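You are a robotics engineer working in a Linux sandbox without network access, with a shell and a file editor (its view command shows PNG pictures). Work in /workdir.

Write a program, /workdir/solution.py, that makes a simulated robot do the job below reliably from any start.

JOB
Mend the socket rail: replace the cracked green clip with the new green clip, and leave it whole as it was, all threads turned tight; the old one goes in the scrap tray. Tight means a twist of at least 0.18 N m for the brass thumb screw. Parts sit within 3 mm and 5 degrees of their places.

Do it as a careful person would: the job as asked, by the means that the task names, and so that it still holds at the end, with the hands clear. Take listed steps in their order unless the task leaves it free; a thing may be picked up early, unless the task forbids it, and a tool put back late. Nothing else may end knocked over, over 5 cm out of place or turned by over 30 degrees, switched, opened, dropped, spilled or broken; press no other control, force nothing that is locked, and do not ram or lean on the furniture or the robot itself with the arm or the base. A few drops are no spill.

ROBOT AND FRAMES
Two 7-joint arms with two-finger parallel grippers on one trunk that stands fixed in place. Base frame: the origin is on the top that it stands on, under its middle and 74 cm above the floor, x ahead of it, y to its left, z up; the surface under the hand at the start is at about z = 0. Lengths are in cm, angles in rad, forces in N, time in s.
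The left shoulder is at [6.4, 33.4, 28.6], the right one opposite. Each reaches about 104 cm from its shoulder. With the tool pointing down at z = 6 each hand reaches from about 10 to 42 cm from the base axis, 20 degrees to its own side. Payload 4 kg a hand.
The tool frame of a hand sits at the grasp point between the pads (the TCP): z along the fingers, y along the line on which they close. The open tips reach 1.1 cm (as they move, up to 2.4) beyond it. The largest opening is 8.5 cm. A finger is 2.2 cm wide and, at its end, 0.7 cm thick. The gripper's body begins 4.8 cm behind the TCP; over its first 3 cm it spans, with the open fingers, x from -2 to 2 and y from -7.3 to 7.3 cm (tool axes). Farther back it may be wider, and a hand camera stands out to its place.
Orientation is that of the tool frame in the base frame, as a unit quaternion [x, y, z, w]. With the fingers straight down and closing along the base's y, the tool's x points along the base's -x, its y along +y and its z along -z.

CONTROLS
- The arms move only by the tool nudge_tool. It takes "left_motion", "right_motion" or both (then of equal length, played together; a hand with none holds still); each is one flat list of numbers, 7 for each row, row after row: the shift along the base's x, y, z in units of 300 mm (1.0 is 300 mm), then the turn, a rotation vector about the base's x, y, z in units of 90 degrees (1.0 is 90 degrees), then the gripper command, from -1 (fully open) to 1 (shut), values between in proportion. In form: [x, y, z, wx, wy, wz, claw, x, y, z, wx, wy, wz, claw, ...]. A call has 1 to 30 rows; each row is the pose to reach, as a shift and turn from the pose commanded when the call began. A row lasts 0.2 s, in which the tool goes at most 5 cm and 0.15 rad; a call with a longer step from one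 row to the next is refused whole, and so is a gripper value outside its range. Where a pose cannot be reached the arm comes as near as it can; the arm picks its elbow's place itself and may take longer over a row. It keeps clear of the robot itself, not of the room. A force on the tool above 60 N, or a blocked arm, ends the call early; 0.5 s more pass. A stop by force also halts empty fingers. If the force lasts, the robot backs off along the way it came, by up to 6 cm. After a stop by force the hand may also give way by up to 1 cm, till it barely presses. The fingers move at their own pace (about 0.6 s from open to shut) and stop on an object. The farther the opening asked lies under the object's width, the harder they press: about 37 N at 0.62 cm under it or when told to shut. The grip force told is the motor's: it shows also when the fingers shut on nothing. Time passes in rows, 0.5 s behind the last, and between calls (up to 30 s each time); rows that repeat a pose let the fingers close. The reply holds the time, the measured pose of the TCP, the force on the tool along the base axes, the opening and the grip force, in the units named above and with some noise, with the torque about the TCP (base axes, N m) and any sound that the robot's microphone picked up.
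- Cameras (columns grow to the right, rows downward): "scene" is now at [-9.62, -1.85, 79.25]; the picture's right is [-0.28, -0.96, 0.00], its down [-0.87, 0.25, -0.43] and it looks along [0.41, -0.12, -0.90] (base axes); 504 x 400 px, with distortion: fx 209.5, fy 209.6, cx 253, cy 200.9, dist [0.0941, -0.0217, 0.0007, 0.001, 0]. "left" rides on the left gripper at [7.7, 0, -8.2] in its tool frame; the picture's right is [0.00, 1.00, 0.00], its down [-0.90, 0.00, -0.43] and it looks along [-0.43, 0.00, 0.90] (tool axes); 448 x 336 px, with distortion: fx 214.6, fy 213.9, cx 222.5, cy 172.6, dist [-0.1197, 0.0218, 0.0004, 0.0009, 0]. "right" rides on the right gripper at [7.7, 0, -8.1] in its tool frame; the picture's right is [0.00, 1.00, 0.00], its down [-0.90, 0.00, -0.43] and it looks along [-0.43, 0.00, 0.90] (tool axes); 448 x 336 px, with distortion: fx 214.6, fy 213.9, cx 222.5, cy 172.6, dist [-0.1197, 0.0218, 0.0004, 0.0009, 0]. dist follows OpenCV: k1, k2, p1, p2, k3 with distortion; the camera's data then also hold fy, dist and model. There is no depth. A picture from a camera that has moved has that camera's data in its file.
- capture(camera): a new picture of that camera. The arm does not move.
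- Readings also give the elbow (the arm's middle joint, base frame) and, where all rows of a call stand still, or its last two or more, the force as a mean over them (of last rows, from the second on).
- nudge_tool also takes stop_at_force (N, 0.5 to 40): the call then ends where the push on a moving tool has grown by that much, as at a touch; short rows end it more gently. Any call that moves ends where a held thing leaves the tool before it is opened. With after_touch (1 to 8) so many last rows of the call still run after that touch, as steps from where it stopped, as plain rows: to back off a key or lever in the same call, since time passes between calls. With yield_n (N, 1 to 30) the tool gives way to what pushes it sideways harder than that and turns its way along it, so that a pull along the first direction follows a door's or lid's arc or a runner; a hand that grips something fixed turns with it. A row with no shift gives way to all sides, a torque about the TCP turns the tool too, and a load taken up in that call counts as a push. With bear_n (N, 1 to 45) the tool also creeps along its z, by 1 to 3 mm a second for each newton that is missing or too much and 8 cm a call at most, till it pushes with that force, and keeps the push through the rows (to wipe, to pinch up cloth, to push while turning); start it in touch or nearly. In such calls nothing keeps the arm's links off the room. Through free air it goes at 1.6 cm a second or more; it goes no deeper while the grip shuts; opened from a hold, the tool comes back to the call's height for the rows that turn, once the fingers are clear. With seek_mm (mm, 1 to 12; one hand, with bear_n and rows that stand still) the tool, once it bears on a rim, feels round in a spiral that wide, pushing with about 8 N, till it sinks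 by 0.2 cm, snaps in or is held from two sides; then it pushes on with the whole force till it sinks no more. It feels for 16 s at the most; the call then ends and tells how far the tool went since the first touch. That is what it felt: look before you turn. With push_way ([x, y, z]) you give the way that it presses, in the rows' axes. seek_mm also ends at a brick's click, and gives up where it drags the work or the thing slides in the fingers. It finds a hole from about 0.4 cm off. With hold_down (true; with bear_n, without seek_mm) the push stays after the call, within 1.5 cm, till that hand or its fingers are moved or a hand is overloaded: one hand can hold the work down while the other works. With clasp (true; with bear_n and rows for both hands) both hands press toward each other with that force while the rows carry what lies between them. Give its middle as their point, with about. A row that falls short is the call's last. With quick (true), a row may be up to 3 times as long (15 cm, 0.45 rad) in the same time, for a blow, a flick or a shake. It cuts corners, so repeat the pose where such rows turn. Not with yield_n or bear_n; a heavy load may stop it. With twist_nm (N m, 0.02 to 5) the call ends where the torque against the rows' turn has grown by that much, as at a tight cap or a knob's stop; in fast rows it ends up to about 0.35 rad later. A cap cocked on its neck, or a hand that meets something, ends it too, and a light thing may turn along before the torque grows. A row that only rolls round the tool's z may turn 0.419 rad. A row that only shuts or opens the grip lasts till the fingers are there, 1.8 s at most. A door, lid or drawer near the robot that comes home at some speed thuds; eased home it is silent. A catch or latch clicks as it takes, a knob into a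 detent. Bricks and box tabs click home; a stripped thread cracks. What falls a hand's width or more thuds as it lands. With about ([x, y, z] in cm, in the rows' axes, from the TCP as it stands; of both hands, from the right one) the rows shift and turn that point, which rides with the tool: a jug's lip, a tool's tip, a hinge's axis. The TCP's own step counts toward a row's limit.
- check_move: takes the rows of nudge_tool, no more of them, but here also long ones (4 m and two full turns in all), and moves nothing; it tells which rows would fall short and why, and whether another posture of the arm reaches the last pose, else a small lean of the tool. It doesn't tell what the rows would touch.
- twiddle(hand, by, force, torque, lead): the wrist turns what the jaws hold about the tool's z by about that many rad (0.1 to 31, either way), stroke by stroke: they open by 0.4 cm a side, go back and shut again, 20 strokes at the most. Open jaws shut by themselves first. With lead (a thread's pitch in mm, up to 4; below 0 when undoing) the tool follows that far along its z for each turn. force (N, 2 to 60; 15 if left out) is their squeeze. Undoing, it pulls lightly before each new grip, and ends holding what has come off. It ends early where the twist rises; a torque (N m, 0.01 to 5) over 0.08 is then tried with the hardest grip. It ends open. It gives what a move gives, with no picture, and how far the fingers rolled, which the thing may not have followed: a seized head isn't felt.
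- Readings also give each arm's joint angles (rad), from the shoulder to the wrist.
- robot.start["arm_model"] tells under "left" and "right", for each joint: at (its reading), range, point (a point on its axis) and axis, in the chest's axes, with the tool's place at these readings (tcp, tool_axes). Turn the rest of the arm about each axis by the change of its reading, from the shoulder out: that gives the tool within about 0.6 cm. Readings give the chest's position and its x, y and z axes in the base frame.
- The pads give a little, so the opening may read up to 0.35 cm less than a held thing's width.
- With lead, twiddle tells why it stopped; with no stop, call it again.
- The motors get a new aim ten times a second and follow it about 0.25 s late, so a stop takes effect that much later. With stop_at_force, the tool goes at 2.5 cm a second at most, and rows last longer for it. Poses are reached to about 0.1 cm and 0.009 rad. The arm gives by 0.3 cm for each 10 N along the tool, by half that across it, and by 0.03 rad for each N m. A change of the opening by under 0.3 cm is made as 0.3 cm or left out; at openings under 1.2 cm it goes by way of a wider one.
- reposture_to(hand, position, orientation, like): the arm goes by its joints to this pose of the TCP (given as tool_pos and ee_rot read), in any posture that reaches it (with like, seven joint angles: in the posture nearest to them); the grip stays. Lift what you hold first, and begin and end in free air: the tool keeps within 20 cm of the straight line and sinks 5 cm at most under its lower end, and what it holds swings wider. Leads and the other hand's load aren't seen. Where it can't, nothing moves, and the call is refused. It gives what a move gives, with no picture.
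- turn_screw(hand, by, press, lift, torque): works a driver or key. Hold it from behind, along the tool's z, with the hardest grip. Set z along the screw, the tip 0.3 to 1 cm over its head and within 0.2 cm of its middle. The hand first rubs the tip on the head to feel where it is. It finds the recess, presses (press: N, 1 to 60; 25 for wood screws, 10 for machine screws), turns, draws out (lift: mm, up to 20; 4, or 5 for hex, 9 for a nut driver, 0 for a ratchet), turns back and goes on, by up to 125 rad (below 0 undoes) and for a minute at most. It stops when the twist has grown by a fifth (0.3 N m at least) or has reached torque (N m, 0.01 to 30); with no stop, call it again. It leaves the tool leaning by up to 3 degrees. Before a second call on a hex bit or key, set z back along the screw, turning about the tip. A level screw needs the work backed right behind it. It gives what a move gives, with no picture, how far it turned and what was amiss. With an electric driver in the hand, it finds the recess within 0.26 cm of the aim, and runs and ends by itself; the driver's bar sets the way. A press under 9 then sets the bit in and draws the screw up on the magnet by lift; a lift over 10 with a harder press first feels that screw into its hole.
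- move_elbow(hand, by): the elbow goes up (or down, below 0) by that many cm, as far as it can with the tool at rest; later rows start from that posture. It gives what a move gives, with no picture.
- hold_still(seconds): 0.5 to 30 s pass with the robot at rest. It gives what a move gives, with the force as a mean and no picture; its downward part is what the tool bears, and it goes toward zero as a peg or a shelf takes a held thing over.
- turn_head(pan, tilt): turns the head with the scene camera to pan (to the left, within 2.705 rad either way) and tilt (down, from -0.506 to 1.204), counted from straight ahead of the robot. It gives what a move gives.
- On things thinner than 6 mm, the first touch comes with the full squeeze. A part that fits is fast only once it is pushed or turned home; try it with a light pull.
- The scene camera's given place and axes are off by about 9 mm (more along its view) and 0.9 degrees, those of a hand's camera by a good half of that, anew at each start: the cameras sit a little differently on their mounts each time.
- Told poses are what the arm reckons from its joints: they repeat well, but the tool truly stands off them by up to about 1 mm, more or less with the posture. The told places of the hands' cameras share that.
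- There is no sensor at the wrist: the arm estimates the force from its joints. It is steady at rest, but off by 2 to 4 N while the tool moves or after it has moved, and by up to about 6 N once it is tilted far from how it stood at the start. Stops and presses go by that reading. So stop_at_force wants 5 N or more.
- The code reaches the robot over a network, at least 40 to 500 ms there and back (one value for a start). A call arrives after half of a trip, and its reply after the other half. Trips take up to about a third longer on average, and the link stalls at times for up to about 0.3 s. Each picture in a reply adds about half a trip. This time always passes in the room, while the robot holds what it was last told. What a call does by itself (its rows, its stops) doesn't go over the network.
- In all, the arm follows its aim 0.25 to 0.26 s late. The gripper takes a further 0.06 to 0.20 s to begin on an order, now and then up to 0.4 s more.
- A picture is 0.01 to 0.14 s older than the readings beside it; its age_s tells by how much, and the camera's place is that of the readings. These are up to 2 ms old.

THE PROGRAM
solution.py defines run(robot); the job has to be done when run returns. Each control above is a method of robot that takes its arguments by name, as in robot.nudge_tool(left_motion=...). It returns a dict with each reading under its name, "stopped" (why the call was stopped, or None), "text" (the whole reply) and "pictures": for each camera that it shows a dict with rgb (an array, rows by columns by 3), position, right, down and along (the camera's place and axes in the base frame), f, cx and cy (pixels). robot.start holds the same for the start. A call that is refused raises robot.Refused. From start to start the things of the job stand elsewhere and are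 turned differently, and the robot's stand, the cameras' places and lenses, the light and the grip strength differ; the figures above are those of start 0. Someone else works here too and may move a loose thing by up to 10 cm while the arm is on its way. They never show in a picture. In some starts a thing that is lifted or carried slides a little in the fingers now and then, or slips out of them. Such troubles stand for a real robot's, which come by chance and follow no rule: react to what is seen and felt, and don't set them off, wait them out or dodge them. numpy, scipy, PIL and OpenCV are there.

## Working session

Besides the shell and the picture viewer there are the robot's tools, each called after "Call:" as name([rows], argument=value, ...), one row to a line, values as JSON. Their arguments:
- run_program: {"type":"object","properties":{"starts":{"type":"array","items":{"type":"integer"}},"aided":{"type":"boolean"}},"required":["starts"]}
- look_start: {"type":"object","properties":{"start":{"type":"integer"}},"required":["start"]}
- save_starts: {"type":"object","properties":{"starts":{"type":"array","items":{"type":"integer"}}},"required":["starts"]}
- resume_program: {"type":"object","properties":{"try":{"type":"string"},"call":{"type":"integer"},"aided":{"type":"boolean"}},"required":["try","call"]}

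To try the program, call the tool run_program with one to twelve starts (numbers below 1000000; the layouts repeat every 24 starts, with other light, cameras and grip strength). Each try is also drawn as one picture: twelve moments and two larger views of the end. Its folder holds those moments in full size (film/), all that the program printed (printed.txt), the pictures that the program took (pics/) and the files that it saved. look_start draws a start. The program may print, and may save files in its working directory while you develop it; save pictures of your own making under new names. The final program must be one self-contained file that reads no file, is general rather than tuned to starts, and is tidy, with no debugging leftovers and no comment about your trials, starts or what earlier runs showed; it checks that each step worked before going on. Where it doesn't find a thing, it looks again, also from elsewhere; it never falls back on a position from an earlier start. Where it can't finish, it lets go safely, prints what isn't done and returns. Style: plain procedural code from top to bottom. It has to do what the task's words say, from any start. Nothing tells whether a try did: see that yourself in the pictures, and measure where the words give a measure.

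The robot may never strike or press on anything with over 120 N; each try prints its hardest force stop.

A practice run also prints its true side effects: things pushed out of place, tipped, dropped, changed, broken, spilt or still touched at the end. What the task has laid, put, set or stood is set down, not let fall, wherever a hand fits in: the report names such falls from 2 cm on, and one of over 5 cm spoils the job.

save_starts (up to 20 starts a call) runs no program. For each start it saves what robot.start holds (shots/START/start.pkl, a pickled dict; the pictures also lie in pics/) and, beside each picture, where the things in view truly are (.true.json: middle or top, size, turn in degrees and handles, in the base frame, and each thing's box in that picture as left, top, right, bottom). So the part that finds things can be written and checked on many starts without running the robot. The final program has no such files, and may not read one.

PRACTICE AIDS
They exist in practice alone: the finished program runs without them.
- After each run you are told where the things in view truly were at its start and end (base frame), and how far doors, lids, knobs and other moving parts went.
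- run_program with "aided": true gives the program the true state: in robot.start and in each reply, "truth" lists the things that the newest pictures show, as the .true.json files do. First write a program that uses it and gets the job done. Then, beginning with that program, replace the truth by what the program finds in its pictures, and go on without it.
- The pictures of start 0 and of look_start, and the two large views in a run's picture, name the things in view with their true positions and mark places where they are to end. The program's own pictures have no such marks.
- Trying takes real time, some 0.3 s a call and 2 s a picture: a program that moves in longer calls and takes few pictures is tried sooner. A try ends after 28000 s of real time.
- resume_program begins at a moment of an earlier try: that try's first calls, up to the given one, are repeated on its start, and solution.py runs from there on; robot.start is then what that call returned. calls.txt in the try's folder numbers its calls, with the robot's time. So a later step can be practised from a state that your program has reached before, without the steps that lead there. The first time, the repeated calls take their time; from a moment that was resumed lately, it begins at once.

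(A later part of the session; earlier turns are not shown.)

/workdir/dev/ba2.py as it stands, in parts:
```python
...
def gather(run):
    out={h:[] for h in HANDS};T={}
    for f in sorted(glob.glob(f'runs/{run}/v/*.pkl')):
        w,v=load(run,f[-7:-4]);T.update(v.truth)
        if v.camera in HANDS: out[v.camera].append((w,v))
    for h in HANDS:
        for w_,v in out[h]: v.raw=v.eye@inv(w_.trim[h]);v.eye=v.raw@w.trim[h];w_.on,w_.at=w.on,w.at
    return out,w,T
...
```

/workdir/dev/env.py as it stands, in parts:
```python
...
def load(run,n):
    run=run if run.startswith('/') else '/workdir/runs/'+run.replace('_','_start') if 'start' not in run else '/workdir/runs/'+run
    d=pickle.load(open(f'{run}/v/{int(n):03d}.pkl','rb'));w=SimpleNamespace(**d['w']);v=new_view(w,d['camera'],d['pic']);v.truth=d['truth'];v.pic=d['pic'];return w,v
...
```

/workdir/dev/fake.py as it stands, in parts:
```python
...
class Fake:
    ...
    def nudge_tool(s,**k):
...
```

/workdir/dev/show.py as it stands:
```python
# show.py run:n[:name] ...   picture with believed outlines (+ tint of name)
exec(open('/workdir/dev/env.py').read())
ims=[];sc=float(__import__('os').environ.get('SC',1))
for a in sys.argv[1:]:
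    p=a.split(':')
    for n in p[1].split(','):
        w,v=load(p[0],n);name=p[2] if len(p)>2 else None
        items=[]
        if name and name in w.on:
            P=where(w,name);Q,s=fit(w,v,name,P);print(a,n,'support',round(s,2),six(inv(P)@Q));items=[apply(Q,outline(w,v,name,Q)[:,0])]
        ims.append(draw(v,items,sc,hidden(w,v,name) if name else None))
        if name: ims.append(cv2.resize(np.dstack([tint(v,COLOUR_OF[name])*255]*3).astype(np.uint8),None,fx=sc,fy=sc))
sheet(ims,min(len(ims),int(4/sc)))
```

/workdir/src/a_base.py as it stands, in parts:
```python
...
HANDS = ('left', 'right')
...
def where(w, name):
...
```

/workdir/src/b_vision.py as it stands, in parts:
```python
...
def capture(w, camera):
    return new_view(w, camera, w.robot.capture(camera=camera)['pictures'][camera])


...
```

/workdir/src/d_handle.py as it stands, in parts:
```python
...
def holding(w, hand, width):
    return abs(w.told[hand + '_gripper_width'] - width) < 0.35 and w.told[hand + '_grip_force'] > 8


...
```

Call:
run_program(starts=[1,2,3,8,9,12,13,15,19,20], aided=true)

```text
start 1: the program ran to its end; ended at 802 s after 231 calls; force stops 0; side effects: none; picture: runs/016_start1/film.png
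truly, at the start (base frame, cm): socket rail board middle [33.3, -25.6, 1.9], turned -52.0 degrees; red clip middle [23.4, -12.9, 3.6], turned -52.0 degrees; red-banded socket middle [23.4, -12.9, 5.6], turned -52.0 degrees; white clip middle [25.7, -15.9, 3.6], turned -52.0 degrees; white-banded socket middle [25.7, -15.9, 5.6], turned -52.0 degrees; yellow clip middle [28.1, -18.9, 3.6], turned -52.0 degrees; yellow-banded socket middle [28.1, -18.9, 5.6], turned -52.0 degrees; green clip middle [2.4, -15.3, 1.4], turned -12.0 degrees; green-banded socket middle [30.4, -21.9, 5.6], turned -52.0 degrees; orange clip middle [32.8, -24.9, 3.6], turned -52.0 degrees; orange-banded socket middle [32.8, -24.9, 5.6], turned -52.0 degrees; blue clip middle [35.2, -27.9, 3.6], turned -52.0 degrees; blue-banded socket middle [35.2, -27.9, 5.6], turned -52.0 degrees; end stop middle [37.9, -31.4, 3.0], turned -52.0 degrees; brass thumb screw middle [38.6, -32.2, 3.8], turned -52.0 degrees; cracked green clip middle [30.4, -21.9, 3.6], turned -52.0 degrees
truly, at the end (base frame, cm): socket rail board middle [32.9, -25.2, 1.9], turned -52.0 degrees; red clip middle [22.9, -12.6, 3.6], turned -52.0 degrees; red-banded socket middle [22.9, -12.6, 5.6], turned -52.0 degrees; white clip middle [25.2, -15.6, 3.6], turned -52.0 degrees; white-banded socket middle [25.2, -15.6, 5.6], turned -52.0 degrees; yellow clip middle [27.6, -18.6, 3.6], turned -52.0 degrees; yellow-banded socket middle [27.6, -18.6, 5.6], turned -52.0 degrees; green clip middle [30.0, -21.5, 3.6], turned -52.0 degrees; green-banded socket middle [30.0, -21.5, 5.6], turned -52.0 degrees; orange clip middle [32.3, -24.5, 3.6], turned -52.0 degrees; orange-banded socket middle [32.3, -24.5, 5.6], turned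 -52.0 degrees; blue clip middle [34.6, -27.5, 3.6], turned -52.0 degrees; blue-banded socket middle [34.6, -27.6, 5.6], turned -51.0 degrees; end stop middle [37.5, -31.1, 3.0], turned -52.0 degrees; brass thumb screw middle [38.1, -31.9, 3.8], turned -16.0 degrees; cracked green clip middle [48.6, -55.0, 1.8], turned -45.0 degrees
The socket rail is mended.

start 2: the program ran to its end; ended at 387 s after 124 calls; force stops 0; side effects: sr socket green is still touched; picture: runs/016_start2/film.png
truly, at the start (base frame, cm): socket rail board middle [32.1, -28.4, 1.9], turned -43.0 degrees; red clip middle [20.3, -17.5, 3.6], turned -43.0 degrees; red-banded socket middle [20.3, -17.5, 5.6], turned -43.0 degrees; white clip middle [23.1, -20.0, 3.6], turned -43.0 degrees; white-banded socket middle [23.1, -20.0, 5.6], turned -43.0 degrees; yellow clip middle [25.9, -22.6, 3.6], turned -43.0 degrees; yellow-banded socket middle [25.9, -22.6, 5.6], turned -43.0 degrees; green clip middle [6.7, -13.7, 1.4], turned -65.0 degrees; green-banded socket middle [28.7, -25.2, 5.6], turned -43.0 degrees; orange clip middle [31.5, -27.8, 3.6], turned -43.0 degrees; orange-banded socket middle [31.5, -27.8, 5.6], turned -43.0 degrees; blue clip middle [34.3, -30.4, 3.6], turned -43.0 degrees; blue-banded socket middle [34.3, -30.4, 5.6], turned -43.0 degrees; end stop middle [37.5, -33.4, 3.0], turned -43.0 degrees; brass thumb screw middle [38.3, -34.2, 3.8], turned -43.0 degrees; cracked green clip middle [28.7, -25.2, 3.6], turned -43.0 degrees
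truly, at the end (base frame, cm): socket rail board middle [32.1, -28.4, 1.9], turned -43.0 degrees; red clip middle [20.3, -17.5, 3.6], turned -43.0 degrees; red-banded socket middle [20.3, -17.5, 5.6], turned -43.0 degrees; white clip middle [23.1, -20.0, 3.6], turned -43.0 degrees; white-banded socket middle [23.1, -20.0, 5.6], turned -43.0 degrees; yellow clip middle [25.9, -22.6, 3.6], turned -43.0 degrees; yellow-banded socket middle [25.9, -22.6, 5.6], turned -43.0 degrees; green clip middle [42.3, -25.9, 1.4], turned -43.0 degrees; green-banded socket middle [42.5, -26.1, 4.6], turned -43.0 degrees; orange clip middle [42.7, -38.1, 3.6], turned -43.0 degrees; orange-banded socket middle [42.6, -38.1, 5.6], turned -43.0 degrees; blue clip middle [45.7, -40.8, 3.6], turned -42.0 degrees; blue-banded socket middle [45.6, -40.8, 5.6], turned -42.0 degrees; end stop middle [39.5, -47.0, 0.8], turned -43.0 degrees; brass thumb screw middle [40.3, -47.7, 2.2], turned 23.0 degrees; cracked green clip middle [39.2, -34.9, 3.6], turned -43.0 degrees
Stopped because blocked. Not done: move the socket to the new clip; scrap the cracked clip; slide the clips on; refit the end stop and tighten the screw; take the hands clear

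start 3: the program ran to its end; ended at 350 s after 34 calls; force stops 0; side effects: none; picture: runs/016_start3/film.png
truly, at the start (base frame, cm): socket rail board middle [44.6, 30.9, 1.9], turned -117.0 degrees; red clip middle [51.9, 45.2, 3.6], turned -117.0 degrees; red-banded socket middle [51.9, 45.2, 5.6], turned -117.0 degrees; white clip middle [50.2, 41.8, 3.6], turned -117.0 degrees; white-banded socket middle [50.2, 41.8, 5.6], turned -117.0 degrees; yellow clip middle [48.5, 38.4, 3.6], turned -117.0 degrees; yellow-banded socket middle [48.5, 38.4, 5.6], turned -117.0 degrees; green clip middle [46.0, 56.2, 1.4], turned -147.0 degrees; green-banded socket middle [46.7, 35.0, 5.6], turned -117.0 degrees; orange clip middle [45.0, 31.7, 3.6], turned -117.0 degrees; orange-banded socket middle [45.0, 31.7, 5.6], turned -117.0 degrees; blue clip middle [43.3, 28.3, 3.6], turned -117.0 degrees; blue-banded socket middle [43.3, 28.3, 5.6], turned -117.0 degrees; end stop middle [41.3, 24.3, 3.0], turned -117.0 degrees; brass thumb screw middle [40.8, 23.3, 3.8], turned -117.0 degrees; cracked green clip middle [46.7, 35.0, 3.6], turned -117.0 degrees
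truly, at the end (base frame, cm): socket rail board middle [45.1, 31.1, 1.9], turned -113.0 degrees; red clip middle [51.4, 45.8, 3.6], turned -114.0 degrees; red-banded socket middle [51.4, 45.9, 5.6], turned -116.0 degrees; white clip middle [49.9, 42.4, 3.6], turned -114.0 degrees; white-banded socket middle [49.9, 42.3, 5.6], turned -120.0 degrees; yellow clip middle [48.4, 38.9, 3.6], turned -114.0 degrees; yellow-banded socket middle [48.4, 38.8, 5.6], turned -114.0 degrees; green clip middle [46.0, 56.2, 1.4], turned -147.0 degrees; green-banded socket middle [47.0, 35.3, 5.6], turned -111.0 degrees; orange clip middle [45.4, 31.9, 3.6], turned -114.0 degrees; orange-banded socket middle [45.4, 31.8, 5.6], turned -120.0 degrees; blue clip middle [43.9, 28.4, 3.6], turned -113.0 degrees; blue-banded socket middle [43.8, 28.4, 5.6], turned -103.0 degrees; end stop middle [42.1, 24.3, 3.0], turned -113.0 degrees; brass thumb screw middle [41.7, 23.3, 4.3], turned 167.0 degrees; cracked green clip middle [46.9, 35.4, 3.6], turned -114.0 degrees
Stopped because the screw does not come out. Not done: undo the screw; set the end stop aside; slide the clips off; fetch the new clip; move the socket to the new clip; scrap the cracked clip; slide the clips on; refit the end stop and tighten the screw; take the hands clear

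start 8: the program ran to its end; ended at 886 s after 293 calls; force stops 0; side effects: none; picture: runs/016_start8/film.png
truly, at the start (base frame, cm): socket rail board middle [30.0, 39.8, 1.9], turned -90.0 degrees; red clip middle [30.2, 55.9, 3.6], turned -90.0 degrees; red-banded socket middle [30.2, 55.9, 5.6], turned -90.0 degrees; white clip middle [30.1, 52.1, 3.6], turned -90.0 degrees; white-banded socket middle [30.1, 52.1, 5.6], turned -90.0 degrees; yellow clip middle [30.1, 48.3, 3.6], turned -90.0 degrees; yellow-banded socket middle [30.1, 48.3, 5.6], turned -90.0 degrees; green clip middle [5.9, 43.8, 1.4], turned -110.0 degrees; green-banded socket middle [30.1, 44.4, 5.6], turned -90.0 degrees; orange clip middle [30.0, 40.6, 3.6], turned -90.0 degrees; orange-banded socket middle [30.0, 40.6, 5.6], turned -90.0 degrees; blue clip middle [30.0, 36.8, 3.6], turned -90.0 degrees; blue-banded socket middle [30.0, 36.8, 5.6], turned -90.0 degrees; end stop middle [30.0, 32.4, 3.0], turned -90.0 degrees; brass thumb screw middle [29.9, 31.3, 3.8], turned -90.0 degrees; cracked green clip middle [30.1, 44.4, 3.6], turned -90.0 degrees
truly, at the end (base frame, cm): socket rail board middle [30.1, 39.7, 1.9], turned -90.0 degrees; red clip middle [30.2, 55.8, 3.6], turned -90.0 degrees; red-banded socket middle [30.2, 55.8, 5.6], turned -90.0 degrees; white clip middle [30.1, 52.0, 3.6], turned -90.0 degrees; white-banded socket middle [30.1, 52.0, 5.6], turned -90.0 degrees; yellow clip middle [30.1, 48.2, 3.6], turned -90.0 degrees; yellow-banded socket middle [30.1, 48.2, 5.6], turned -90.0 degrees; green clip middle [30.2, 44.4, 3.6], turned -90.0 degrees; green-banded socket middle [30.2, 44.5, 5.6], turned -93.0 degrees; orange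 clip middle [30.1, 40.6, 3.6], turned -90.0 degrees; orange-banded socket middle [30.2, 40.6, 5.6], turned -90.0 degrees; blue clip middle [30.1, 36.8, 3.6], turned -90.0 degrees; blue-banded socket middle [30.2, 36.8, 5.6], turned -90.0 degrees; end stop middle [30.1, 32.3, 3.0], turned -91.0 degrees; brass thumb screw middle [30.0, 31.2, 3.8], turned -90.0 degrees; cracked green clip middle [15.2, -13.3, 1.8], turned 30.0 degrees
The socket rail is mended.

start 9: the program ran to its end; ended at 319 s after 34 calls; force stops 0; side effects: none; picture: runs/016_start9/film.png
truly, at the start (base frame, cm): socket rail board middle [43.7, 34.0, 1.9], turned -129.0 degrees; red clip middle [53.9, 46.5, 3.6], turned -129.0 degrees; red-banded socket middle [53.9, 46.5, 5.6], turned -129.0 degrees; white clip middle [51.5, 43.5, 3.6], turned -129.0 degrees; white-banded socket middle [51.5, 43.5, 5.6], turned -129.0 degrees; yellow clip middle [49.1, 40.6, 3.6], turned -129.0 degrees; yellow-banded socket middle [49.1, 40.6, 5.6], turned -129.0 degrees; green clip middle [35.7, 48.2, 1.4], turned -137.0 degrees; green-banded socket middle [46.7, 37.6, 5.6], turned -129.0 degrees; orange clip middle [44.3, 34.7, 3.6], turned -129.0 degrees; orange-banded socket middle [44.3, 34.7, 5.6], turned -129.0 degrees; blue clip middle [41.8, 31.7, 3.6], turned -129.0 degrees; blue-banded socket middle [41.8, 31.7, 5.6], turned -129.0 degrees; end stop middle [39.0, 28.3, 3.0], turned -129.0 degrees; brass thumb screw middle [38.3, 27.4, 3.8], turned -129.0 degrees; cracked green clip middle [46.7, 37.6, 3.6], turned -129.0 degrees
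truly, at the end (base frame, cm): socket rail board middle [43.8, 33.9, 1.9], turned -129.0 degrees; red clip middle [53.9, 46.4, 3.6], turned -129.0 degrees; red-banded socket middle [53.9, 46.4, 5.6], turned -129.0 degrees; white clip middle [51.5, 43.5, 3.6], turned -129.0 degrees; white-banded socket middle [51.5, 43.5, 5.6], turned -129.0 degrees; yellow clip middle [49.1, 40.5, 3.6], turned -129.0 degrees; yellow-banded socket middle [49.1, 40.5, 5.6], turned -129.0 degrees; green clip middle [35.7, 48.2, 1.4], turned -137.0 degrees; green-banded socket middle [46.7, 37.6, 5.6], turned -129.0 degrees; orange clip middle [44.3, 34.6, 3.6], turned -129.0 degrees; orange-banded socket middle [44.3, 34.6, 5.6], turned -129.0 degrees; blue clip middle [41.9, 31.7, 3.6], turned -129.0 degrees; blue-banded socket middle [41.9, 31.7, 5.6], turned -129.0 degrees; end stop middle [39.1, 28.2, 3.0], turned -128.0 degrees; brass thumb screw middle [38.4, 27.3, 4.3], turned 25.0 degrees; cracked green clip middle [46.7, 37.6, 3.6], turned -129.0 degrees
Stopped because the screw does not come out. Not done: undo the screw; set the end stop aside; slide the clips off; fetch the new clip; move the socket to the new clip; scrap the cracked clip; slide the clips on; refit the end stop and tighten the screw; take the hands clear

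start 12: the program ran to its end; ended at 387 s after 121 calls; force stops 0; side effects: none; picture: runs/016_start12/film.png
truly, at the start (base frame, cm): socket rail board middle [27.7, -26.8, 1.9], turned -76.0 degrees; red clip middle [23.8, -11.2, 3.6], turned -76.0 degrees; red-banded socket middle [23.8, -11.2, 5.6], turned -76.0 degrees; white clip middle [24.7, -14.8, 3.6], turned -76.0 degrees; white-banded socket middle [24.7, -14.8, 5.6], turned -76.0 degrees; yellow clip middle [25.6, -18.5, 3.6], turned -76.0 degrees; yellow-banded socket middle [25.6, -18.5, 5.6], turned -76.0 degrees; green clip middle [6.4, -9.0, 1.4], turned -67.0 degrees; green-banded socket middle [26.6, -22.2, 5.6], turned -76.0 degrees; orange clip middle [27.5, -25.9, 3.6], turned -76.0 degrees; orange-banded socket middle [27.5, -25.9, 5.6], turned -76.0 degrees; blue clip middle [28.5, -29.6, 3.6], turned -76.0 degrees; blue-banded socket middle [28.5, -29.6, 5.6], turned -76.0 degrees; end stop middle [29.6, -33.9, 3.0], turned -76.0 degrees; brass thumb screw middle [29.8, -35.0, 3.8], turned -76.0 degrees; cracked green clip middle [26.6, -22.2, 3.6], turned -76.0 degrees
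truly, at the end (base frame, cm): socket rail board middle [27.6, -26.8, 1.9], turned -76.0 degrees; red clip middle [23.8, -11.2, 3.6], turned -76.0 degrees; red-banded socket middle [23.8, -11.2, 5.6], turned -76.0 degrees; white clip middle [24.7, -14.9, 3.6], turned -76.0 degrees; white-banded socket middle [24.7, -14.9, 5.6], turned -76.0 degrees; yellow clip middle [25.6, -18.6, 3.6], turned -76.0 degrees; yellow-banded socket middle [25.6, -18.6, 5.6], turned -76.0 degrees; green clip middle [6.4, -9.0, 1.4], turned -67.0 degrees; green-banded socket middle [26.5, -22.3, 5.6], turned -76.0 degrees; orange clip middle [31.1, -40.9, 3.6], turned -76.0 degrees; orange-banded socket middle [31.0, -40.8, 5.6], turned -77.0 degrees; blue clip middle [31.9, -44.6, 3.6], turned -76.0 degrees; blue-banded socket middle [31.9, -44.7, 5.6], turned -77.0 degrees; end stop middle [40.4, -41.5, 0.8], turned -76.0 degrees; brass thumb screw middle [40.6, -42.6, 2.2], turned -32.0 degrees; cracked green clip middle [26.5, -22.3, 3.6], turned -76.0 degrees
Stopped because the orange clip cannot be gripped. Not done: slide the clips off; fetch the new clip; move the socket to the new clip; scrap the cracked clip; slide the clips on; refit the end stop and tighten the screw; take the hands clear

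start 13: the program ran to its end; ended at 710 s after 223 calls; force stops 0; side effects: none; picture: runs/016_start13/film.png
truly, at the start (base frame, cm): socket rail board middle [35.3, 30.0, 1.9], turned -120.0 degrees; red clip middle [43.3, 44.1, 3.6], turned -120.0 degrees; red-banded socket middle [43.3, 44.1, 5.6], turned -120.0 degrees; white clip middle [41.4, 40.7, 3.6], turned -120.0 degrees; white-banded socket middle [41.4, 40.7, 5.6], turned -120.0 degrees; yellow clip middle [39.5, 37.4, 3.6], turned -120.0 degrees; yellow-banded socket middle [39.5, 37.4, 5.6], turned -120.0 degrees; green clip middle [22.6, 43.7, 1.4], turned -90.0 degrees; green-banded socket middle [37.6, 34.1, 5.6], turned -120.0 degrees; orange clip middle [35.8, 30.8, 3.6], turned -120.0 degrees; orange-banded socket middle [35.8, 30.8, 5.6], turned -120.0 degrees; blue clip middle [33.9, 27.5, 3.6], turned -120.0 degrees; blue-banded socket middle [33.9, 27.5, 5.6], turned -120.0 degrees; end stop middle [31.7, 23.6, 3.0], turned -120.0 degrees; brass thumb screw middle [31.2, 22.7, 3.8], turned -120.0 degrees; cracked green clip middle [37.6, 34.1, 3.6], turned -120.0 degrees
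truly, at the end (base frame, cm): socket rail board middle [35.3, 30.0, 1.9], turned -120.0 degrees; red clip middle [43.3, 44.0, 3.6], turned -120.0 degrees; red-banded socket middle [43.3, 44.0, 5.6], turned -120.0 degrees; white clip middle [41.4, 40.7, 3.6], turned -120.0 degrees; white-banded socket middle [41.4, 40.7, 5.6], turned -120.0 degrees; yellow clip middle [39.5, 37.4, 3.6], turned -120.0 degrees; yellow-banded socket middle [39.4, 37.5, 5.6], turned -120.0 degrees; green clip middle [37.6, 34.1, 3.6], turned -120.0 degrees; green-banded socket middle [37.7, 34.1, 5.6], turned -120.0 degrees; orange clip middle [35.7, 30.8, 3.6], turned -120.0 degrees; orange-banded socket middle [35.8, 30.8, 5.6], turned -120.0 degrees; blue clip middle [33.8, 27.5, 3.6], turned -120.0 degrees; blue-banded socket middle [33.8, 27.5, 5.6], turned -120.0 degrees; end stop middle [31.6, 23.6, 3.0], turned -121.0 degrees; brass thumb screw middle [31.1, 22.7, 3.8], turned -61.0 degrees; cracked green clip middle [14.4, 9.8, 1.8], turned -73.0 degrees
The socket rail is mended.

start 15: the program ran to its end; ended at 791 s after 249 calls; force stops 0; side effects: none; picture: runs/016_start15/film.png
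truly, at the start (base frame, cm): socket rail board middle [23.3, 12.4, 1.9], turned -98.0 degrees; red clip middle [25.5, 28.4, 3.6], turned -98.0 degrees; red-banded socket middle [25.5, 28.4, 5.6], turned -98.0 degrees; white clip middle [25.0, 24.6, 3.6], turned -98.0 degrees; white-banded socket middle [25.0, 24.6, 5.6], turned -98.0 degrees; yellow clip middle [24.5, 20.8, 3.6], turned -98.0 degrees; yellow-banded socket middle [24.5, 20.8, 5.6], turned -98.0 degrees; green clip middle [8.5, 10.0, 1.4], turned -85.0 degrees; green-banded socket middle [23.9, 17.1, 5.6], turned -98.0 degrees; orange clip middle [23.4, 13.3, 3.6], turned -98.0 degrees; orange-banded socket middle [23.4, 13.3, 5.6], turned -98.0 degrees; blue clip middle [22.9, 9.5, 3.6], turned -98.0 degrees; blue-banded socket middle [22.9, 9.5, 5.6], turned -98.0 degrees; end stop middle [22.2, 5.1, 3.0], turned -98.0 degrees; brass thumb screw middle [22.1, 4.0, 3.8], turned -98.0 degrees; cracked green clip middle [23.9, 17.1, 3.6], turned -98.0 degrees
truly, at the end (base frame, cm): socket rail board middle [23.1, 12.4, 1.9], turned -98.0 degrees; red clip middle [25.4, 28.3, 3.6], turned -98.0 degrees; red-banded socket middle [25.5, 28.3, 5.6], turned -99.0 degrees; white clip middle [24.9, 24.5, 3.6], turned -98.0 degrees; white-banded socket middle [24.9, 24.5, 5.6], turned -98.0 degrees; yellow clip middle [24.3, 20.8, 3.6], turned -98.0 degrees; yellow-banded socket middle [24.4, 20.8, 5.6], turned -99.0 degrees; green clip middle [23.8, 17.0, 3.6], turned -98.0 degrees; green-banded socket middle [23.7, 16.9, 5.6], turned -101.0 degrees; orange clip middle [23.3, 13.2, 3.6], turned -98.0 degrees; orange-banded socket middle [23.2, 13.3, 5.6], turned -99.0 degrees; blue clip middle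 [22.7, 9.5, 3.6], turned -98.0 degrees; blue-banded socket middle [22.7, 9.5, 5.6], turned -99.0 degrees; end stop middle [22.1, 5.1, 3.0], turned -98.0 degrees; brass thumb screw middle [21.9, 4.0, 3.8], turned 39.0 degrees; cracked green clip middle [16.1, -16.7, 1.8], turned -14.0 degrees
The socket rail is mended.

start 19: the program ran to its end; ended at 336 s after 40 calls; force stops 0; side effects: none; picture: runs/016_start19/film.png
truly, at the start (base frame, cm): socket rail board middle [22.5, -32.8, 1.9], turned -41.0 degrees; red clip middle [10.4, -22.3, 3.6], turned -41.0 degrees; red-banded socket middle [10.4, -22.3, 5.6], turned -41.0 degrees; white clip middle [13.3, -24.8, 3.6], turned -41.0 degrees; white-banded socket middle [13.3, -24.8, 5.6], turned -41.0 degrees; yellow clip middle [16.1, -27.3, 3.6], turned -41.0 degrees; yellow-banded socket middle [16.1, -27.3, 5.6], turned -41.0 degrees; green clip middle [-3.5, -14.6, 1.4], turned -69.0 degrees; green-banded socket middle [19.0, -29.8, 5.6], turned -41.0 degrees; orange clip middle [21.9, -32.3, 3.6], turned -41.0 degrees; orange-banded socket middle [21.9, -32.3, 5.6], turned -41.0 degrees; blue clip middle [24.8, -34.8, 3.6], turned -41.0 degrees; blue-banded socket middle [24.8, -34.8, 5.6], turned -41.0 degrees; end stop middle [28.1, -37.7, 3.0], turned -41.0 degrees; brass thumb screw middle [29.0, -38.4, 3.8], turned -41.0 degrees; cracked green clip middle [19.0, -29.8, 3.6], turned -41.0 degrees
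truly, at the end (base frame, cm): socket rail board middle [22.6, -32.7, 1.9], turned -40.0 degrees; red clip middle [10.3, -22.2, 3.6], turned -41.0 degrees; red-banded socket middle [10.3, -22.2, 5.6], turned -41.0 degrees; white clip middle [13.2, -24.7, 3.6], turned -41.0 degrees; white-banded socket middle [13.2, -24.7, 5.6], turned -41.0 degrees; yellow clip middle [16.1, -27.2, 3.6], turned -41.0 degrees; yellow-banded socket middle [16.1, -27.2, 5.6], turned -41.0 degrees; green clip middle [-3.5, -14.6, 1.4], turned -69.0 degrees; green-banded socket middle [19.0, -29.7, 5.6], turned -41.0 degrees; orange clip middle [21.9, -32.1, 3.6], turned -40.0 degrees; orange-banded socket middle [21.9, -32.1, 5.6], turned -40.0 degrees; blue clip middle [24.8, -34.6, 3.6], turned -40.0 degrees; blue-banded socket middle [24.8, -34.6, 5.6], turned -40.0 degrees; end stop middle [28.2, -37.5, 3.0], turned -41.0 degrees; brass thumb screw middle [29.0, -38.2, 4.3], turned 22.0 degrees; cracked green clip middle [19.0, -29.7, 3.6], turned -41.0 degrees
Stopped because the screw does not come out. Not done: undo the screw; set the end stop aside; slide the clips off; fetch the new clip; move the socket to the new clip; scrap the cracked clip; slide the clips on; refit the end stop and tighten the screw; take the hands clear

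start 20: the program ran to its end; ended at 279 s after 57 calls; force stops 0; side effects: sr stop is still touched; picture: runs/016_start20/film.png
truly, at the start (base frame, cm): socket rail board middle [23.4, -31.9, 1.9], turned -41.0 degrees; red clip middle [11.3, -21.3, 3.6], turned -41.0 degrees; red-banded socket middle [11.3, -21.3, 5.6], turned -41.0 degrees; white clip middle [14.1, -23.8, 3.6], turned -41.0 degrees; white-banded socket middle [14.1, -23.8, 5.6], turned -41.0 degrees; yellow clip middle [17.0, -26.3, 3.6], turned -41.0 degrees; yellow-banded socket middle [17.0, -26.3, 5.6], turned -41.0 degrees; green clip middle [-5.1, -23.0, 1.4], turned -24.0 degrees; green-banded socket middle [19.9, -28.8, 5.6], turned -41.0 degrees; orange clip middle [22.7, -31.3, 3.6], turned -41.0 degrees; orange-banded socket middle [22.7, -31.3, 5.6], turned -41.0 degrees; blue clip middle [25.6, -33.8, 3.6], turned -41.0 degrees; blue-banded socket middle [25.6, -33.8, 5.6], turned -41.0 degrees; end stop middle [28.9, -36.8, 3.0], turned -41.0 degrees; brass thumb screw middle [29.8, -37.5, 3.8], turned -41.0 degrees; cracked green clip middle [19.9, -28.8, 3.6], turned -41.0 degrees
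truly, at the end (base frame, cm): socket rail board middle [23.2, -32.0, 1.9], turned -42.0 degrees; red clip middle [11.2, -21.3, 3.6], turned -42.0 degrees; red-banded socket middle [11.2, -21.3, 5.6], turned -42.0 degrees; white clip middle [14.1, -23.8, 3.6], turned -42.0 degrees; white-banded socket middle [14.1, -23.8, 5.6], turned -42.0 degrees; yellow clip middle [16.9, -26.4, 3.6], turned -42.0 degrees; yellow-banded socket middle [16.9, -26.4, 5.6], turned -42.0 degrees; green clip middle [-5.1, -23.0, 1.4], turned -24.0 degrees; green-banded socket middle [19.8, -28.9, 5.6], turned -42.0 degrees; orange clip middle [22.6, -31.4, 3.6], turned -42.0 degrees; orange-banded socket middle [22.6, -31.4, 5.6], turned -42.0 degrees; blue clip middle [25.5, -33.9, 3.6], turned -42.0 degrees; blue-banded socket middle [25.5, -33.9, 5.6], turned -42.0 degrees; end stop middle [42.3, -36.9, 0.8], turned -41.0 degrees; brass thumb screw middle [43.1, -37.7, 2.2], turned 18.0 degrees; cracked green clip middle [19.8, -28.9, 3.6], turned -42.0 degrees
Stopped because blocked. Not done: set the end stop aside; slide the clips off; fetch the new clip; move the socket to the new clip; scrap the cracked clip; slide the clips on; refit the end stop and tighten the screw; take the hands clear
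```

```bash
cd /workdir && for s in 3 9 19 1 13; do echo == $s; grep 'twidd' runs/016_start$s/log.txt | sed "s/, 'stopped.*//; s/undo_screw.twiddle//; s/refit_stop.twiddle//" | cut -c1-230; done; echo == 2; tail -12 runs/016_start2/log.txt | cut -c1-200; echo == 20; tail -9 runs/016_start20/log.txt | cut -c1-200; echo == 12; grep -A60 'SLIDE orange' runs/016_start12/log.txt | grep 'take/set\|see.*orange\|approach o\|slide' | cut -c1-170
```

```text
== 3
 132.8    #31 twidd r  [40.73, 23.38, 6.71] f [1.0, -1.5, 0.8] w 3.88 0.0 sw-5 q7 0.47  !! ['fingers rolled: -13.003', 'strokes: 6']
 210.2    #32 twidd r  [40.72, 23.28, 6.95] f [0.1, 0.0, 0.3] w 3.88 0.0 sw-14 q7 0.83  !! ['fingers rolled: -13.003', 'strokes: 6']
 282.1    #33 twidd r  [40.77, 23.37, 7.08] f [-0.3, -1.1, 1.8] w 3.88 0.1 sw-11 q7 0.38 STOP it turns too hard, or the strokes slip, at about 0.61 N m !! ['fingers rolled: -8.587', 'strokes: 7'
 349.6    #34 twidd r  [41.64, 23.28, 7.27] f [-0.3, -0.3, 1.3] w 3.95 0.0 sw-18 q7 0.96  !! ['fingers rolled: -6.754', 'strokes: 7']
== 9
 126.5    #31 twidd r  [38.38, 27.37, 6.74] f [0.1, -0.4, -0.9] w 3.87 0.0 sw-6 q7 0.71  !! ['fingers rolled: -13.003', 'strokes: 6']
 201.1    #32 twidd r  [38.38, 27.4, 6.91] f [1.3, 0.3, 0.6] w 3.87 0.0 sw-15 q7 1.07  !! ['fingers rolled: -13.003', 'strokes: 6']
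 270.0    #33 twidd r  [38.43, 27.35, 7.04] f [0.7, 1.0, -0.2] w 3.87 0.0 sw-10 q7 0.36 STOP it turns too hard, or the strokes slip, at about 0.60 N m !! ['fingers rolled: -8.029', 'strokes: 7'
 319.4    #34 twidd r  [38.35, 27.23, 7.02] f [2.4, 0.2, 0.1] w 3.87 0.0 sw-6 q7 -0.13 STOP it turns too hard, or the strokes slip, at about 0.66 N m !! ['fingers rolled: -3.316', 'strokes: 6'
== 19
 146.3    #37 twidd r  [28.96, -38.37, 6.65] f [-0.4, 0.1, -1.5] w 3.89 0.1 sw-32 q7 2.38  !! ['fingers rolled: -13.003', 'strokes: 5']
 216.1    #38 twidd r  [28.92, -38.39, 6.85] f [-0.6, 0.5, -0.3] w 3.84 0.0 sw-36 q7 2.73  !! ['fingers rolled: -13.003', 'strokes: 5']
 278.9    #39 twidd r  [28.91, -38.39, 7.0] f [-0.1, -1.0, 0.3] w 3.84 0.1 sw-40 q7 2.86  !! ['fingers rolled: -9.617', 'strokes: 6']
 336.0    #40 twidd r  [28.96, -38.43, 6.97] f [0.5, 0.3, -0.5] w 3.89 0.0 sw-13 q7 1.03 STOP it turns too hard, or the strokes slip, at about 0.58 N m !! ['fingers rolled: -3.368', 'strokes: 6'
== 1
 132.8    #35 twidd r  [38.54, -32.22, 6.67] f [0.1, -2.0, 0.3] w 3.85 0.1 sw-37 q7 2.61  !! ['fingers rolled: -13.003', 'strokes: 5']
 202.4    #36 twidd r  [38.49, -32.2, 6.82] f [-0.7, -3.3, 0.7] w 3.85 0.0 sw-41 q7 2.89  !! ['fingers rolled: -12.915', 'strokes: 5']
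 237.7    #37 twidd r  [38.52, -32.18, 7.43] f [-1.1, -1.6, -0.1] w 2.55 36.5 sw-41 q7 2.91 STOP it has come off its thread and is still held !! ['fingers rolled: -6.283', 'strokes: 3'
 672.1    #220 twidd r  [38.26, -31.84, 6.76] f [-0.2, 0.1, 0.2] w 3.8 0.1 sw18 q7 -1.60  !! ['fingers rolled: 13.003', 'strokes: 6']
 734.4    #221 twidd r  [38.18, -31.9, 6.59] f [-0.9, -1.5, 0.3] w 3.8 0.1 sw22 q7 -1.93  !! ['fingers rolled: 13.003', 'strokes: 6']
 771.9    #222 twidd r  [38.24, -31.89, 6.56] f [-0.5, -2.6, 1.4] w 3.85 0.1 sw7 q7 -0.68 STOP the twist at the wrist rose to the torque asked for !! ['fingers rolled: 4.573', 'strokes: 4'
 783.9    #223 twidd r  [38.19, -31.92, 6.54] f [-0.3, -1.7, 0.9] w 3.8 0.2 sw8 q7 -0.71 STOP the twist at the wrist rose to the torque asked for !! ['fingers rolled: 0.017', 'strokes: 2'
== 13
 113.5    #32 twidd l  [31.08, 22.68, 6.57] f [1.1, -0.3, 0.3] w 3.84 0.0 sw-24 q7 -2.42  !! ['fingers rolled: -13.003', 'strokes: 5']
 183.1    #33 twidd l  [31.02, 22.72, 6.78] f [1.3, -0.6, 0.8] w 3.8 0.1 sw-29 q7 -2.75  !! ['fingers rolled: -13.003', 'strokes: 5']
 218.5    #34 twidd l  [30.99, 22.7, 7.34] f [-0.1, 0.7, 0.7] w 2.55 40.5 sw-39 q7 -2.97 STOP it has come off its thread and is still held !! ['fingers rolled: -6.632', 'strokes: 3'
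 584.0    #213 twidd r  [31.11, 22.67, 6.76] f [-1.0, -0.9, 0.9] w 3.8 0.0 sw10 q7 -1.41  !! ['fingers rolled: 13.003', 'strokes: 6']
 645.9    #214 twidd r  [31.11, 22.67, 6.6] f [-1.4, 1.3, -0.5] w 3.8 0.1 sw12 q7 -1.82  !! ['fingers rolled: 13.003', 'strokes: 6']
 683.5    #215 twidd r  [31.2, 22.72, 6.54] f [-1.6, 0.2, 0.2] w 3.8 0.1 sw-8 q7 -0.41 STOP the twist at the wrist rose to the torque asked for !! ['fingers rolled: 4.381', 'strokes: 4'
 695.4    #216 twidd r  [31.22, 22.73, 6.52] f [-0.6, -0.6, 0.7] w 3.8 0.1 sw-7 q7 -0.45 STOP the twist at the wrist rose to the torque asked for !! ['fingers rolled: 0.035', 'strokes: 2'
== 2
 375.2    #116 nudge l take/approach [38.01, -33.74, 13.33] f [-1.1, -2.1, -0.7] w 3.48 0.1 sw-0 q7 -0.41  
 378.4    #117 nudge l take/approach [38.84, -34.59, 7.5] f [-2.6, -0.8, 1.1] w 3.48 0.1 sw-0 q7 -0.41  
 378.4 approach green socket ('left', 0, 11)
 380.1    #118 nudge l take/set_jaws [38.85, -34.58, 7.47] f [-2.1, -0.4, 0.4] w 2.24 36.5 sw0 q7 -0.41  
 380.1   inhand v29
 381.9    #120 nudge l carry/set_down [38.8, -34.6, 9.39] f [-1.8, -1.9, -2.0] w 2.24 36.4 sw0 q7 -0.41  
 384.8    #121 nudge l set_down/travel [42.13, -25.76, 7.16] f [-2.0, -2.1, -2.7] w 2.24 36.7 sw-0 q7 -0.32  
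 384.8   inhand v30
 384.8   see v31 l board ok [0.85] at [32.16, -28.54, 0.0] y-42.5 ERR [0.06, -0.14] dz 0.00 dyaw 0.5 tilt 0
 384.8   see v31 l new ok [0.93] at [5.75, 8.82, 0.0] y-0.3 ERR [0.06, -0.02] dz 0.00 dyaw 0.2 tilt 0
 387.1    #124 nudge l carry/set_down [42.17, -25.79, 6.45] f [-1.7, -2.3, 0.7] w 2.24 36.4 sw-0 q7 -0.32 STOP stopped in row 6 (left hand): the force on the tool changed by as much as was asked; the 
 387.1 SHORT [1.177, 0.005]
== 20
 269.0    #51 nudge r take/approach [31.53, -39.13, 4.71] f [-0.6, -0.7, 0.5] w 4.68 0.0 sw-11 q7 2.06  
 269.0 approach stop ('right', 180, 0)
 271.2    #52 nudge r take/set_jaws [31.53, -39.13, 4.7] f [-0.2, -0.7, 0.3] w 3.44 31.2 sw-11 q7 2.06  
 271.2   inhand v12
 273.0    #54 nudge r carry/set_down [31.55, -39.2, 6.0] f [-0.7, -0.6, -1.8] w 3.44 30.6 sw-12 q7 2.10  
 276.4    #55 nudge r set_down/travel [42.63, -37.25, 3.83] f [-0.8, -0.4, -1.5] w 3.41 31.6 sw-14 q7 2.04  
 276.4   inhand v13
 278.8    #57 nudge r carry/set_down [42.73, -37.32, 2.99] f [-0.3, -0.4, 0.3] w 3.41 32.0 sw-14 q7 2.04 STOP stopped in row 7 (right hand): the force on the tool changed by as much as was asked; the 
 278.8 SHORT [0.465, 0.004]
== 12
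 339.4   see v26 l orange MISS [0.0] at [-0.86, 0.0, 2.2] y-0.0 ERR [-3.56, 14.79] dz -0.00 dyaw -0.2 tilt 0
 344.4 approach orange ('left', 0, 17)
 346.3    #98 nudge l take/set_jaws [27.48, -25.75, 4.85] f [1.4, 0.2, 0.4] w 2.56 0.0 sw-1 q7 0.27  
 351.9   see v27 l orange MISS [0.0] at [-0.86, 0.0, 2.2] y0.0 ERR [-3.56, 14.79] dz -0.00 dyaw -0.2 tilt 0
 356.7 approach orange ('left', 0, 17)
 358.4    #105 nudge l take/set_jaws [27.45, -25.72, 4.89] f [1.7, 0.0, -0.3] w 2.56 0.0 sw-0 q7 0.25  
 363.8   see v28 l orange MISS [0.0] at [-0.86, 0.0, 2.2] y-0.0 ERR [-3.56, 14.79] dz -0.00 dyaw -0.2 tilt 0
 368.6 approach orange ('left', 0, 17)
 370.3    #112 nudge l take/set_jaws [27.4, -25.74, 4.87] f [3.1, -0.3, -1.5] w 2.56 0.0 sw-1 q7 0.26  
 375.9   see v29 l orange MISS [0.0] at [-0.86, 0.0, 2.2] y0.0 ERR [-3.54, 14.79] dz -0.00 dyaw -0.2 tilt 0
 380.9 approach orange ('left', 0, 17)
 382.8    #119 nudge l take/set_jaws [27.45, -25.61, 4.79] f [0.8, -1.2, -0.6] w 2.56 0.0 sw-0 q7 0.26  
```

```bash
cd /workdir && sed -n '/STEP slide the clips off/,/v26/p' runs/016_start12/log.txt | grep -v 'withdraw\|travel' | cut -c1-150; grep 'see.*stop\|see.*cracked' runs/016_start20/log.txt runs/016_start2/log.txt | cut -c1-170; python dev/show.py 016_20:11,12,13 016_2:28,29,31 016_12:20,21,22,23,24,25
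```

```text
 295.3 STEP slide the clips off call 74
 295.3 SLIDE blue
 299.9   see v21 r board ok [0.93] at [27.42, -25.75, 0.0] y-76.3 ERR [-0.18, 1.05] dz 0.00 dyaw -0.3 tilt 0
 299.9   see v21 r blue MISS [0.22] at [2.95, 0.0, 2.2] y0.0 ERR [-0.18, 1.08] dz 0.00 dyaw -0.3 tilt 0
 302.0   see v22 r board ok [0.94] at [27.13, -24.56, 0.0] y-76.3 ERR [-0.47, 2.24] dz 0.00 dyaw -0.3 tilt 0
 302.0   see v22 r blue MISS [0.05] at [2.95, 0.0, 2.2] y0.0 ERR [-0.47, 2.28] dz 0.00 dyaw -0.3 tilt 0
 315.9   see v23 l board ok [0.94] at [27.13, -24.55, 0.0] y-76.3 ERR [-0.47, 2.25] dz 0.00 dyaw -0.3 tilt 0
 315.9   see v23 l blue MISS [0.37] at [2.95, 0.0, 2.2] y-0.0 ERR [-0.47, 2.28] dz 0.00 dyaw -0.3 tilt 0
 317.4    #85 nudge l take/approach [27.32, -25.33, 10.63] f [1.2, 0.3, 0.0] w 4.72 0.0 sw-1 q7 0.24  
 320.9    #86 nudge l take/approach [27.74, -26.99, 4.81] f [1.8, 0.0, 0.6] w 4.72 0.3 sw-0 q7 0.24  
 320.9 approach blue ('left', 0, 17)
 322.9    #87 nudge l take/set_jaws [27.71, -26.99, 4.82] f [0.6, -0.6, 0.9] w 3.4 27.1 sw-0 q7 0.24  
 322.9   inhand v24
 328.9    #89 nudge l slide_clips_off/slide [30.03, -36.16, 4.95] f [3.1, 0.3, 0.4] w 3.4 27.2 sw-3 q7 0.20  
 332.2    #90 nudge l slide_clips_off/slide [31.32, -41.91, 4.84] f [2.8, 1.4, -1.8] w 3.4 27.5 sw-3 q7 0.16  
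 336.4   see v25 l board ok [0.57, 0.76] at [27.78, -26.94, 0.0] y-76.3 ERR [0.18, -0.14] dz 0.00 dyaw -0.3 tilt 0
 336.4   see v25 l blue ok [1.0] at [18.3, -0.02, 2.2] y-0.2 ERR [0.19, -0.13] dz -0.00 dyaw -0.5 tilt 0
 336.4 SLIDE orange
 339.4   see v26 l board ok [0.92] at [27.74, -26.95, 0.0] y-76.2 ERR [0.14, -0.15] dz 0.00 dyaw -0.2 tilt 0
runs/016_start20/log.txt: 264.0   see v11 r stop ok [0.88] at [10.94, 0.12, 2.2] y1.1 ERR [0.42, -0.34] dz 0.00 dyaw 1.7 tilt 0
runs/016_start2/log.txt: 247.7   see v11 r stop ok [0.94] at [10.4, -0.02, 2.2] y-2.7 ERR [0.04, 0.06] dz -0.00 dyaw -0.4 tilt 0
runs/016_start2/log.txt: 264.7   see v14 r stop ok [0.72] at [17.58, -8.7, 0.0] y-0.1 ERR [-0.34, 0.41] dz 0.00 dyaw 0.2 tilt 0
runs/016_start2/log.txt: 311.5   see v21 r cracked ok [0.91] at [-4.49, 0.0, 2.2] y-0.0 ERR [0.0, 0.11] dz -0.00 dyaw 0.3 tilt 0
runs/016_start2/log.txt: 329.8   see v23 r cracked ok [0.94] at [9.7, 0.05, 2.2] y-0.2 ERR [0.09, 0.12] dz 0.00 dyaw 0.1 tilt 0
runs/016_start2/log.txt: 373.9   see v28 l cracked ok [0.83] at [9.34, 0.01, 2.2] y0.2 ERR [-0.14, 0.12] dz 0.00 dyaw 0.5 tilt 0
```

View /workdir/pics/a.png

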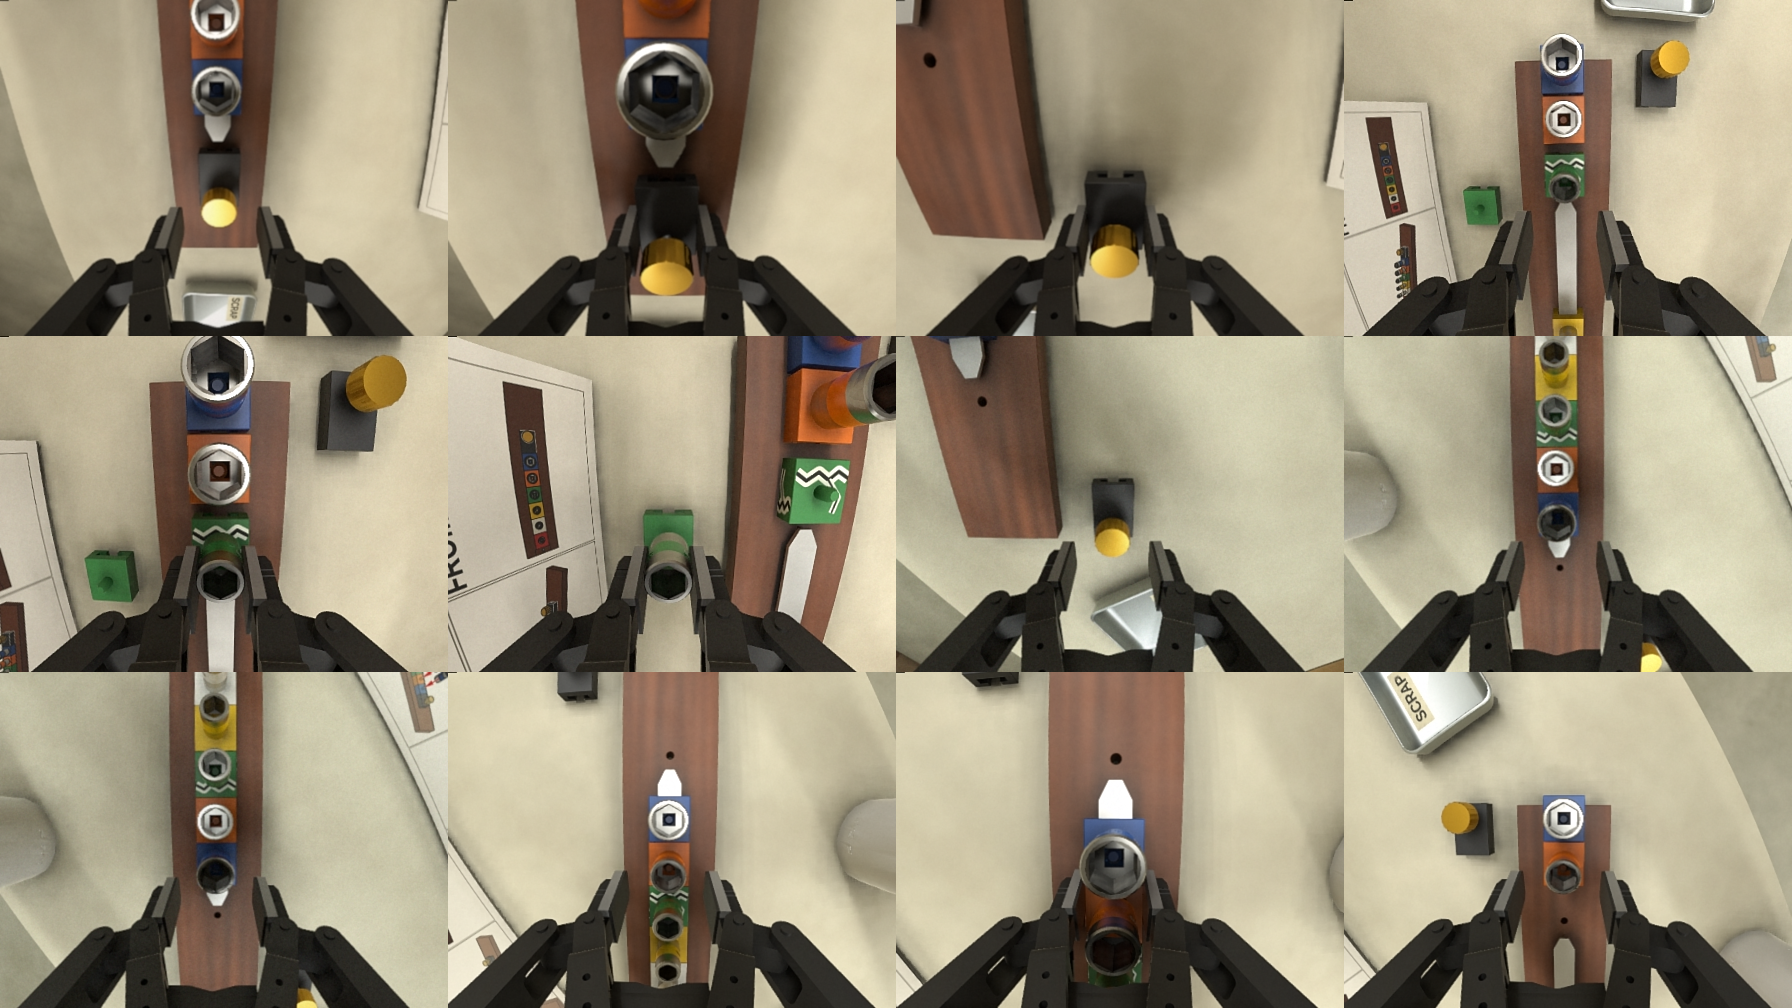

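```bash
cd /workdir && cat > dev/dist.py <<'E'
# disturbances seen in truth: in-hand slides and moved things
exec(open('/workdir/dev/env.py').read())
TN={'board': 'socket rail board', 'cracked': 'cracked green clip', 'new': 'green clip', 'stop': 'end stop', 'screw': 'brass thumb screw','blue':'blue clip','orange':'orange clip','green socket':'green-banded socket'}
for run in [r for a in sys.argv[1:] for r in sorted(glob.glob('/workdir/runs/'+(a.replace('_','_start') if '_' in a else a+'_*')))]:
    out=[];last={};prev={}
    for f in sorted(glob.glob(run+'/v/*.pkl')):
        d=pickle.load(open(f,'rb'));w=SimpleNamespace(**d['w']);n=int(f[-7:-4])
        for k,tn in TN.items():
            t=d['truth'].get(tn)
            if not t: continue
            c=np.array(t['centre']);h=w.on.get(k)
            gr=[x for x in HANDS if w.told[x+'_grip_force']>8 and norm(where(w,x)[:2,3]-c[:2])<1.8]
            if gr or h in HANDS:
                T=where(w,(gr or [h])[0]);rel=np.r_[(inv(T)@np.r_[c,1])[:3],t['tilt']]
                if k in prev and (norm(rel[:3]-prev[k][:3])>.22 or abs(rel[3]-prev[k][3])>2) and k!='screw' and (h in HANDS): out.append(f'slide {k} v{n} {prev[k].round(1)}->{rel.round(1)}')
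                prev[k]=rel;last.pop(k,None)
            else:
                prev.pop(k,None)
                if k in last and norm(last[k]-c)>1 and k not in('screw','green socket') and not(k=='stop' and norm(last[k]-c)<3.5): out.append(f'MOVED {k} v{n} {last[k]}->{c}')
                last[k]=c
    print(run[14:],*out,sep='\n   ')
E
python dev/dist.py 016 011 010; python - <<'E'
import pickle
d=pickle.load(open('/workdir/runs/016_start20/v/013.pkl','rb'));print(d['truth']['end stop'])
E
```

```text
016_start1
016_start12
   MOVED blue v25 [ 28.4 -29.7   3.6]->[ 31.9 -44.6   3.6]
016_start13
016_start15
   slide cracked v35 [-0.2  0.   1.   0. ]->[ 0.1 -0.1  1.1  1. ]
016_start19
016_start2
016_start20
   slide stop v13 [ 0.5 -0.   1.7  0. ]->[ 0.6 -0.   2.1  0. ]
016_start3
016_start8
   slide cracked v49 [0.2 0.  1.3 0. ]->[0.1 0.1 1.6 1. ]
016_start9
011_start0
011_start12
011_start13
011_start19
010_start12
010_start13
010_start15
010_start8
{'name': 'end stop', 'centre': [42.2, -36.9, 1.7], 'size': [5.0, 3.4, 1.6], 'yaw': -41.0, 'tilt': 0, 'foot_top_z': [0.9, 2.5]}
```

```bash
cd /workdir && cat > solution.py <<'E'
import numpy as np
def run(robot):
    h='right'
    def go(dz,g,n=3,**k):
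        rows=[[0,0,dz*min(i+1,n-1)/(n-1)/30,0,0,0,g] for i in range(n)]
        r=robot.nudge_tool(**{h+'_motion':np.ravel(rows).tolist()},**k)
        t=robot.capture(camera=h)['truth'];t=t.get('things',t) if isinstance(t,dict) else t
        print(dz,r[h+'_tool_pos'],r[h+'_ft_force'],r[h+'_gripper_width'],r['stopped'] and 'STOP',[(x['centre'][2],x['tilt']) for x in t if x['name'] in('brass thumb screw','end stop','socket rail board')],r.get('sound'))
    go(0,.1);go(0,.62)
    for i in range(7): go(.12,.62)
    go(-.8,.62,6);go(0,.1)
E
```

```text
(no output)
```

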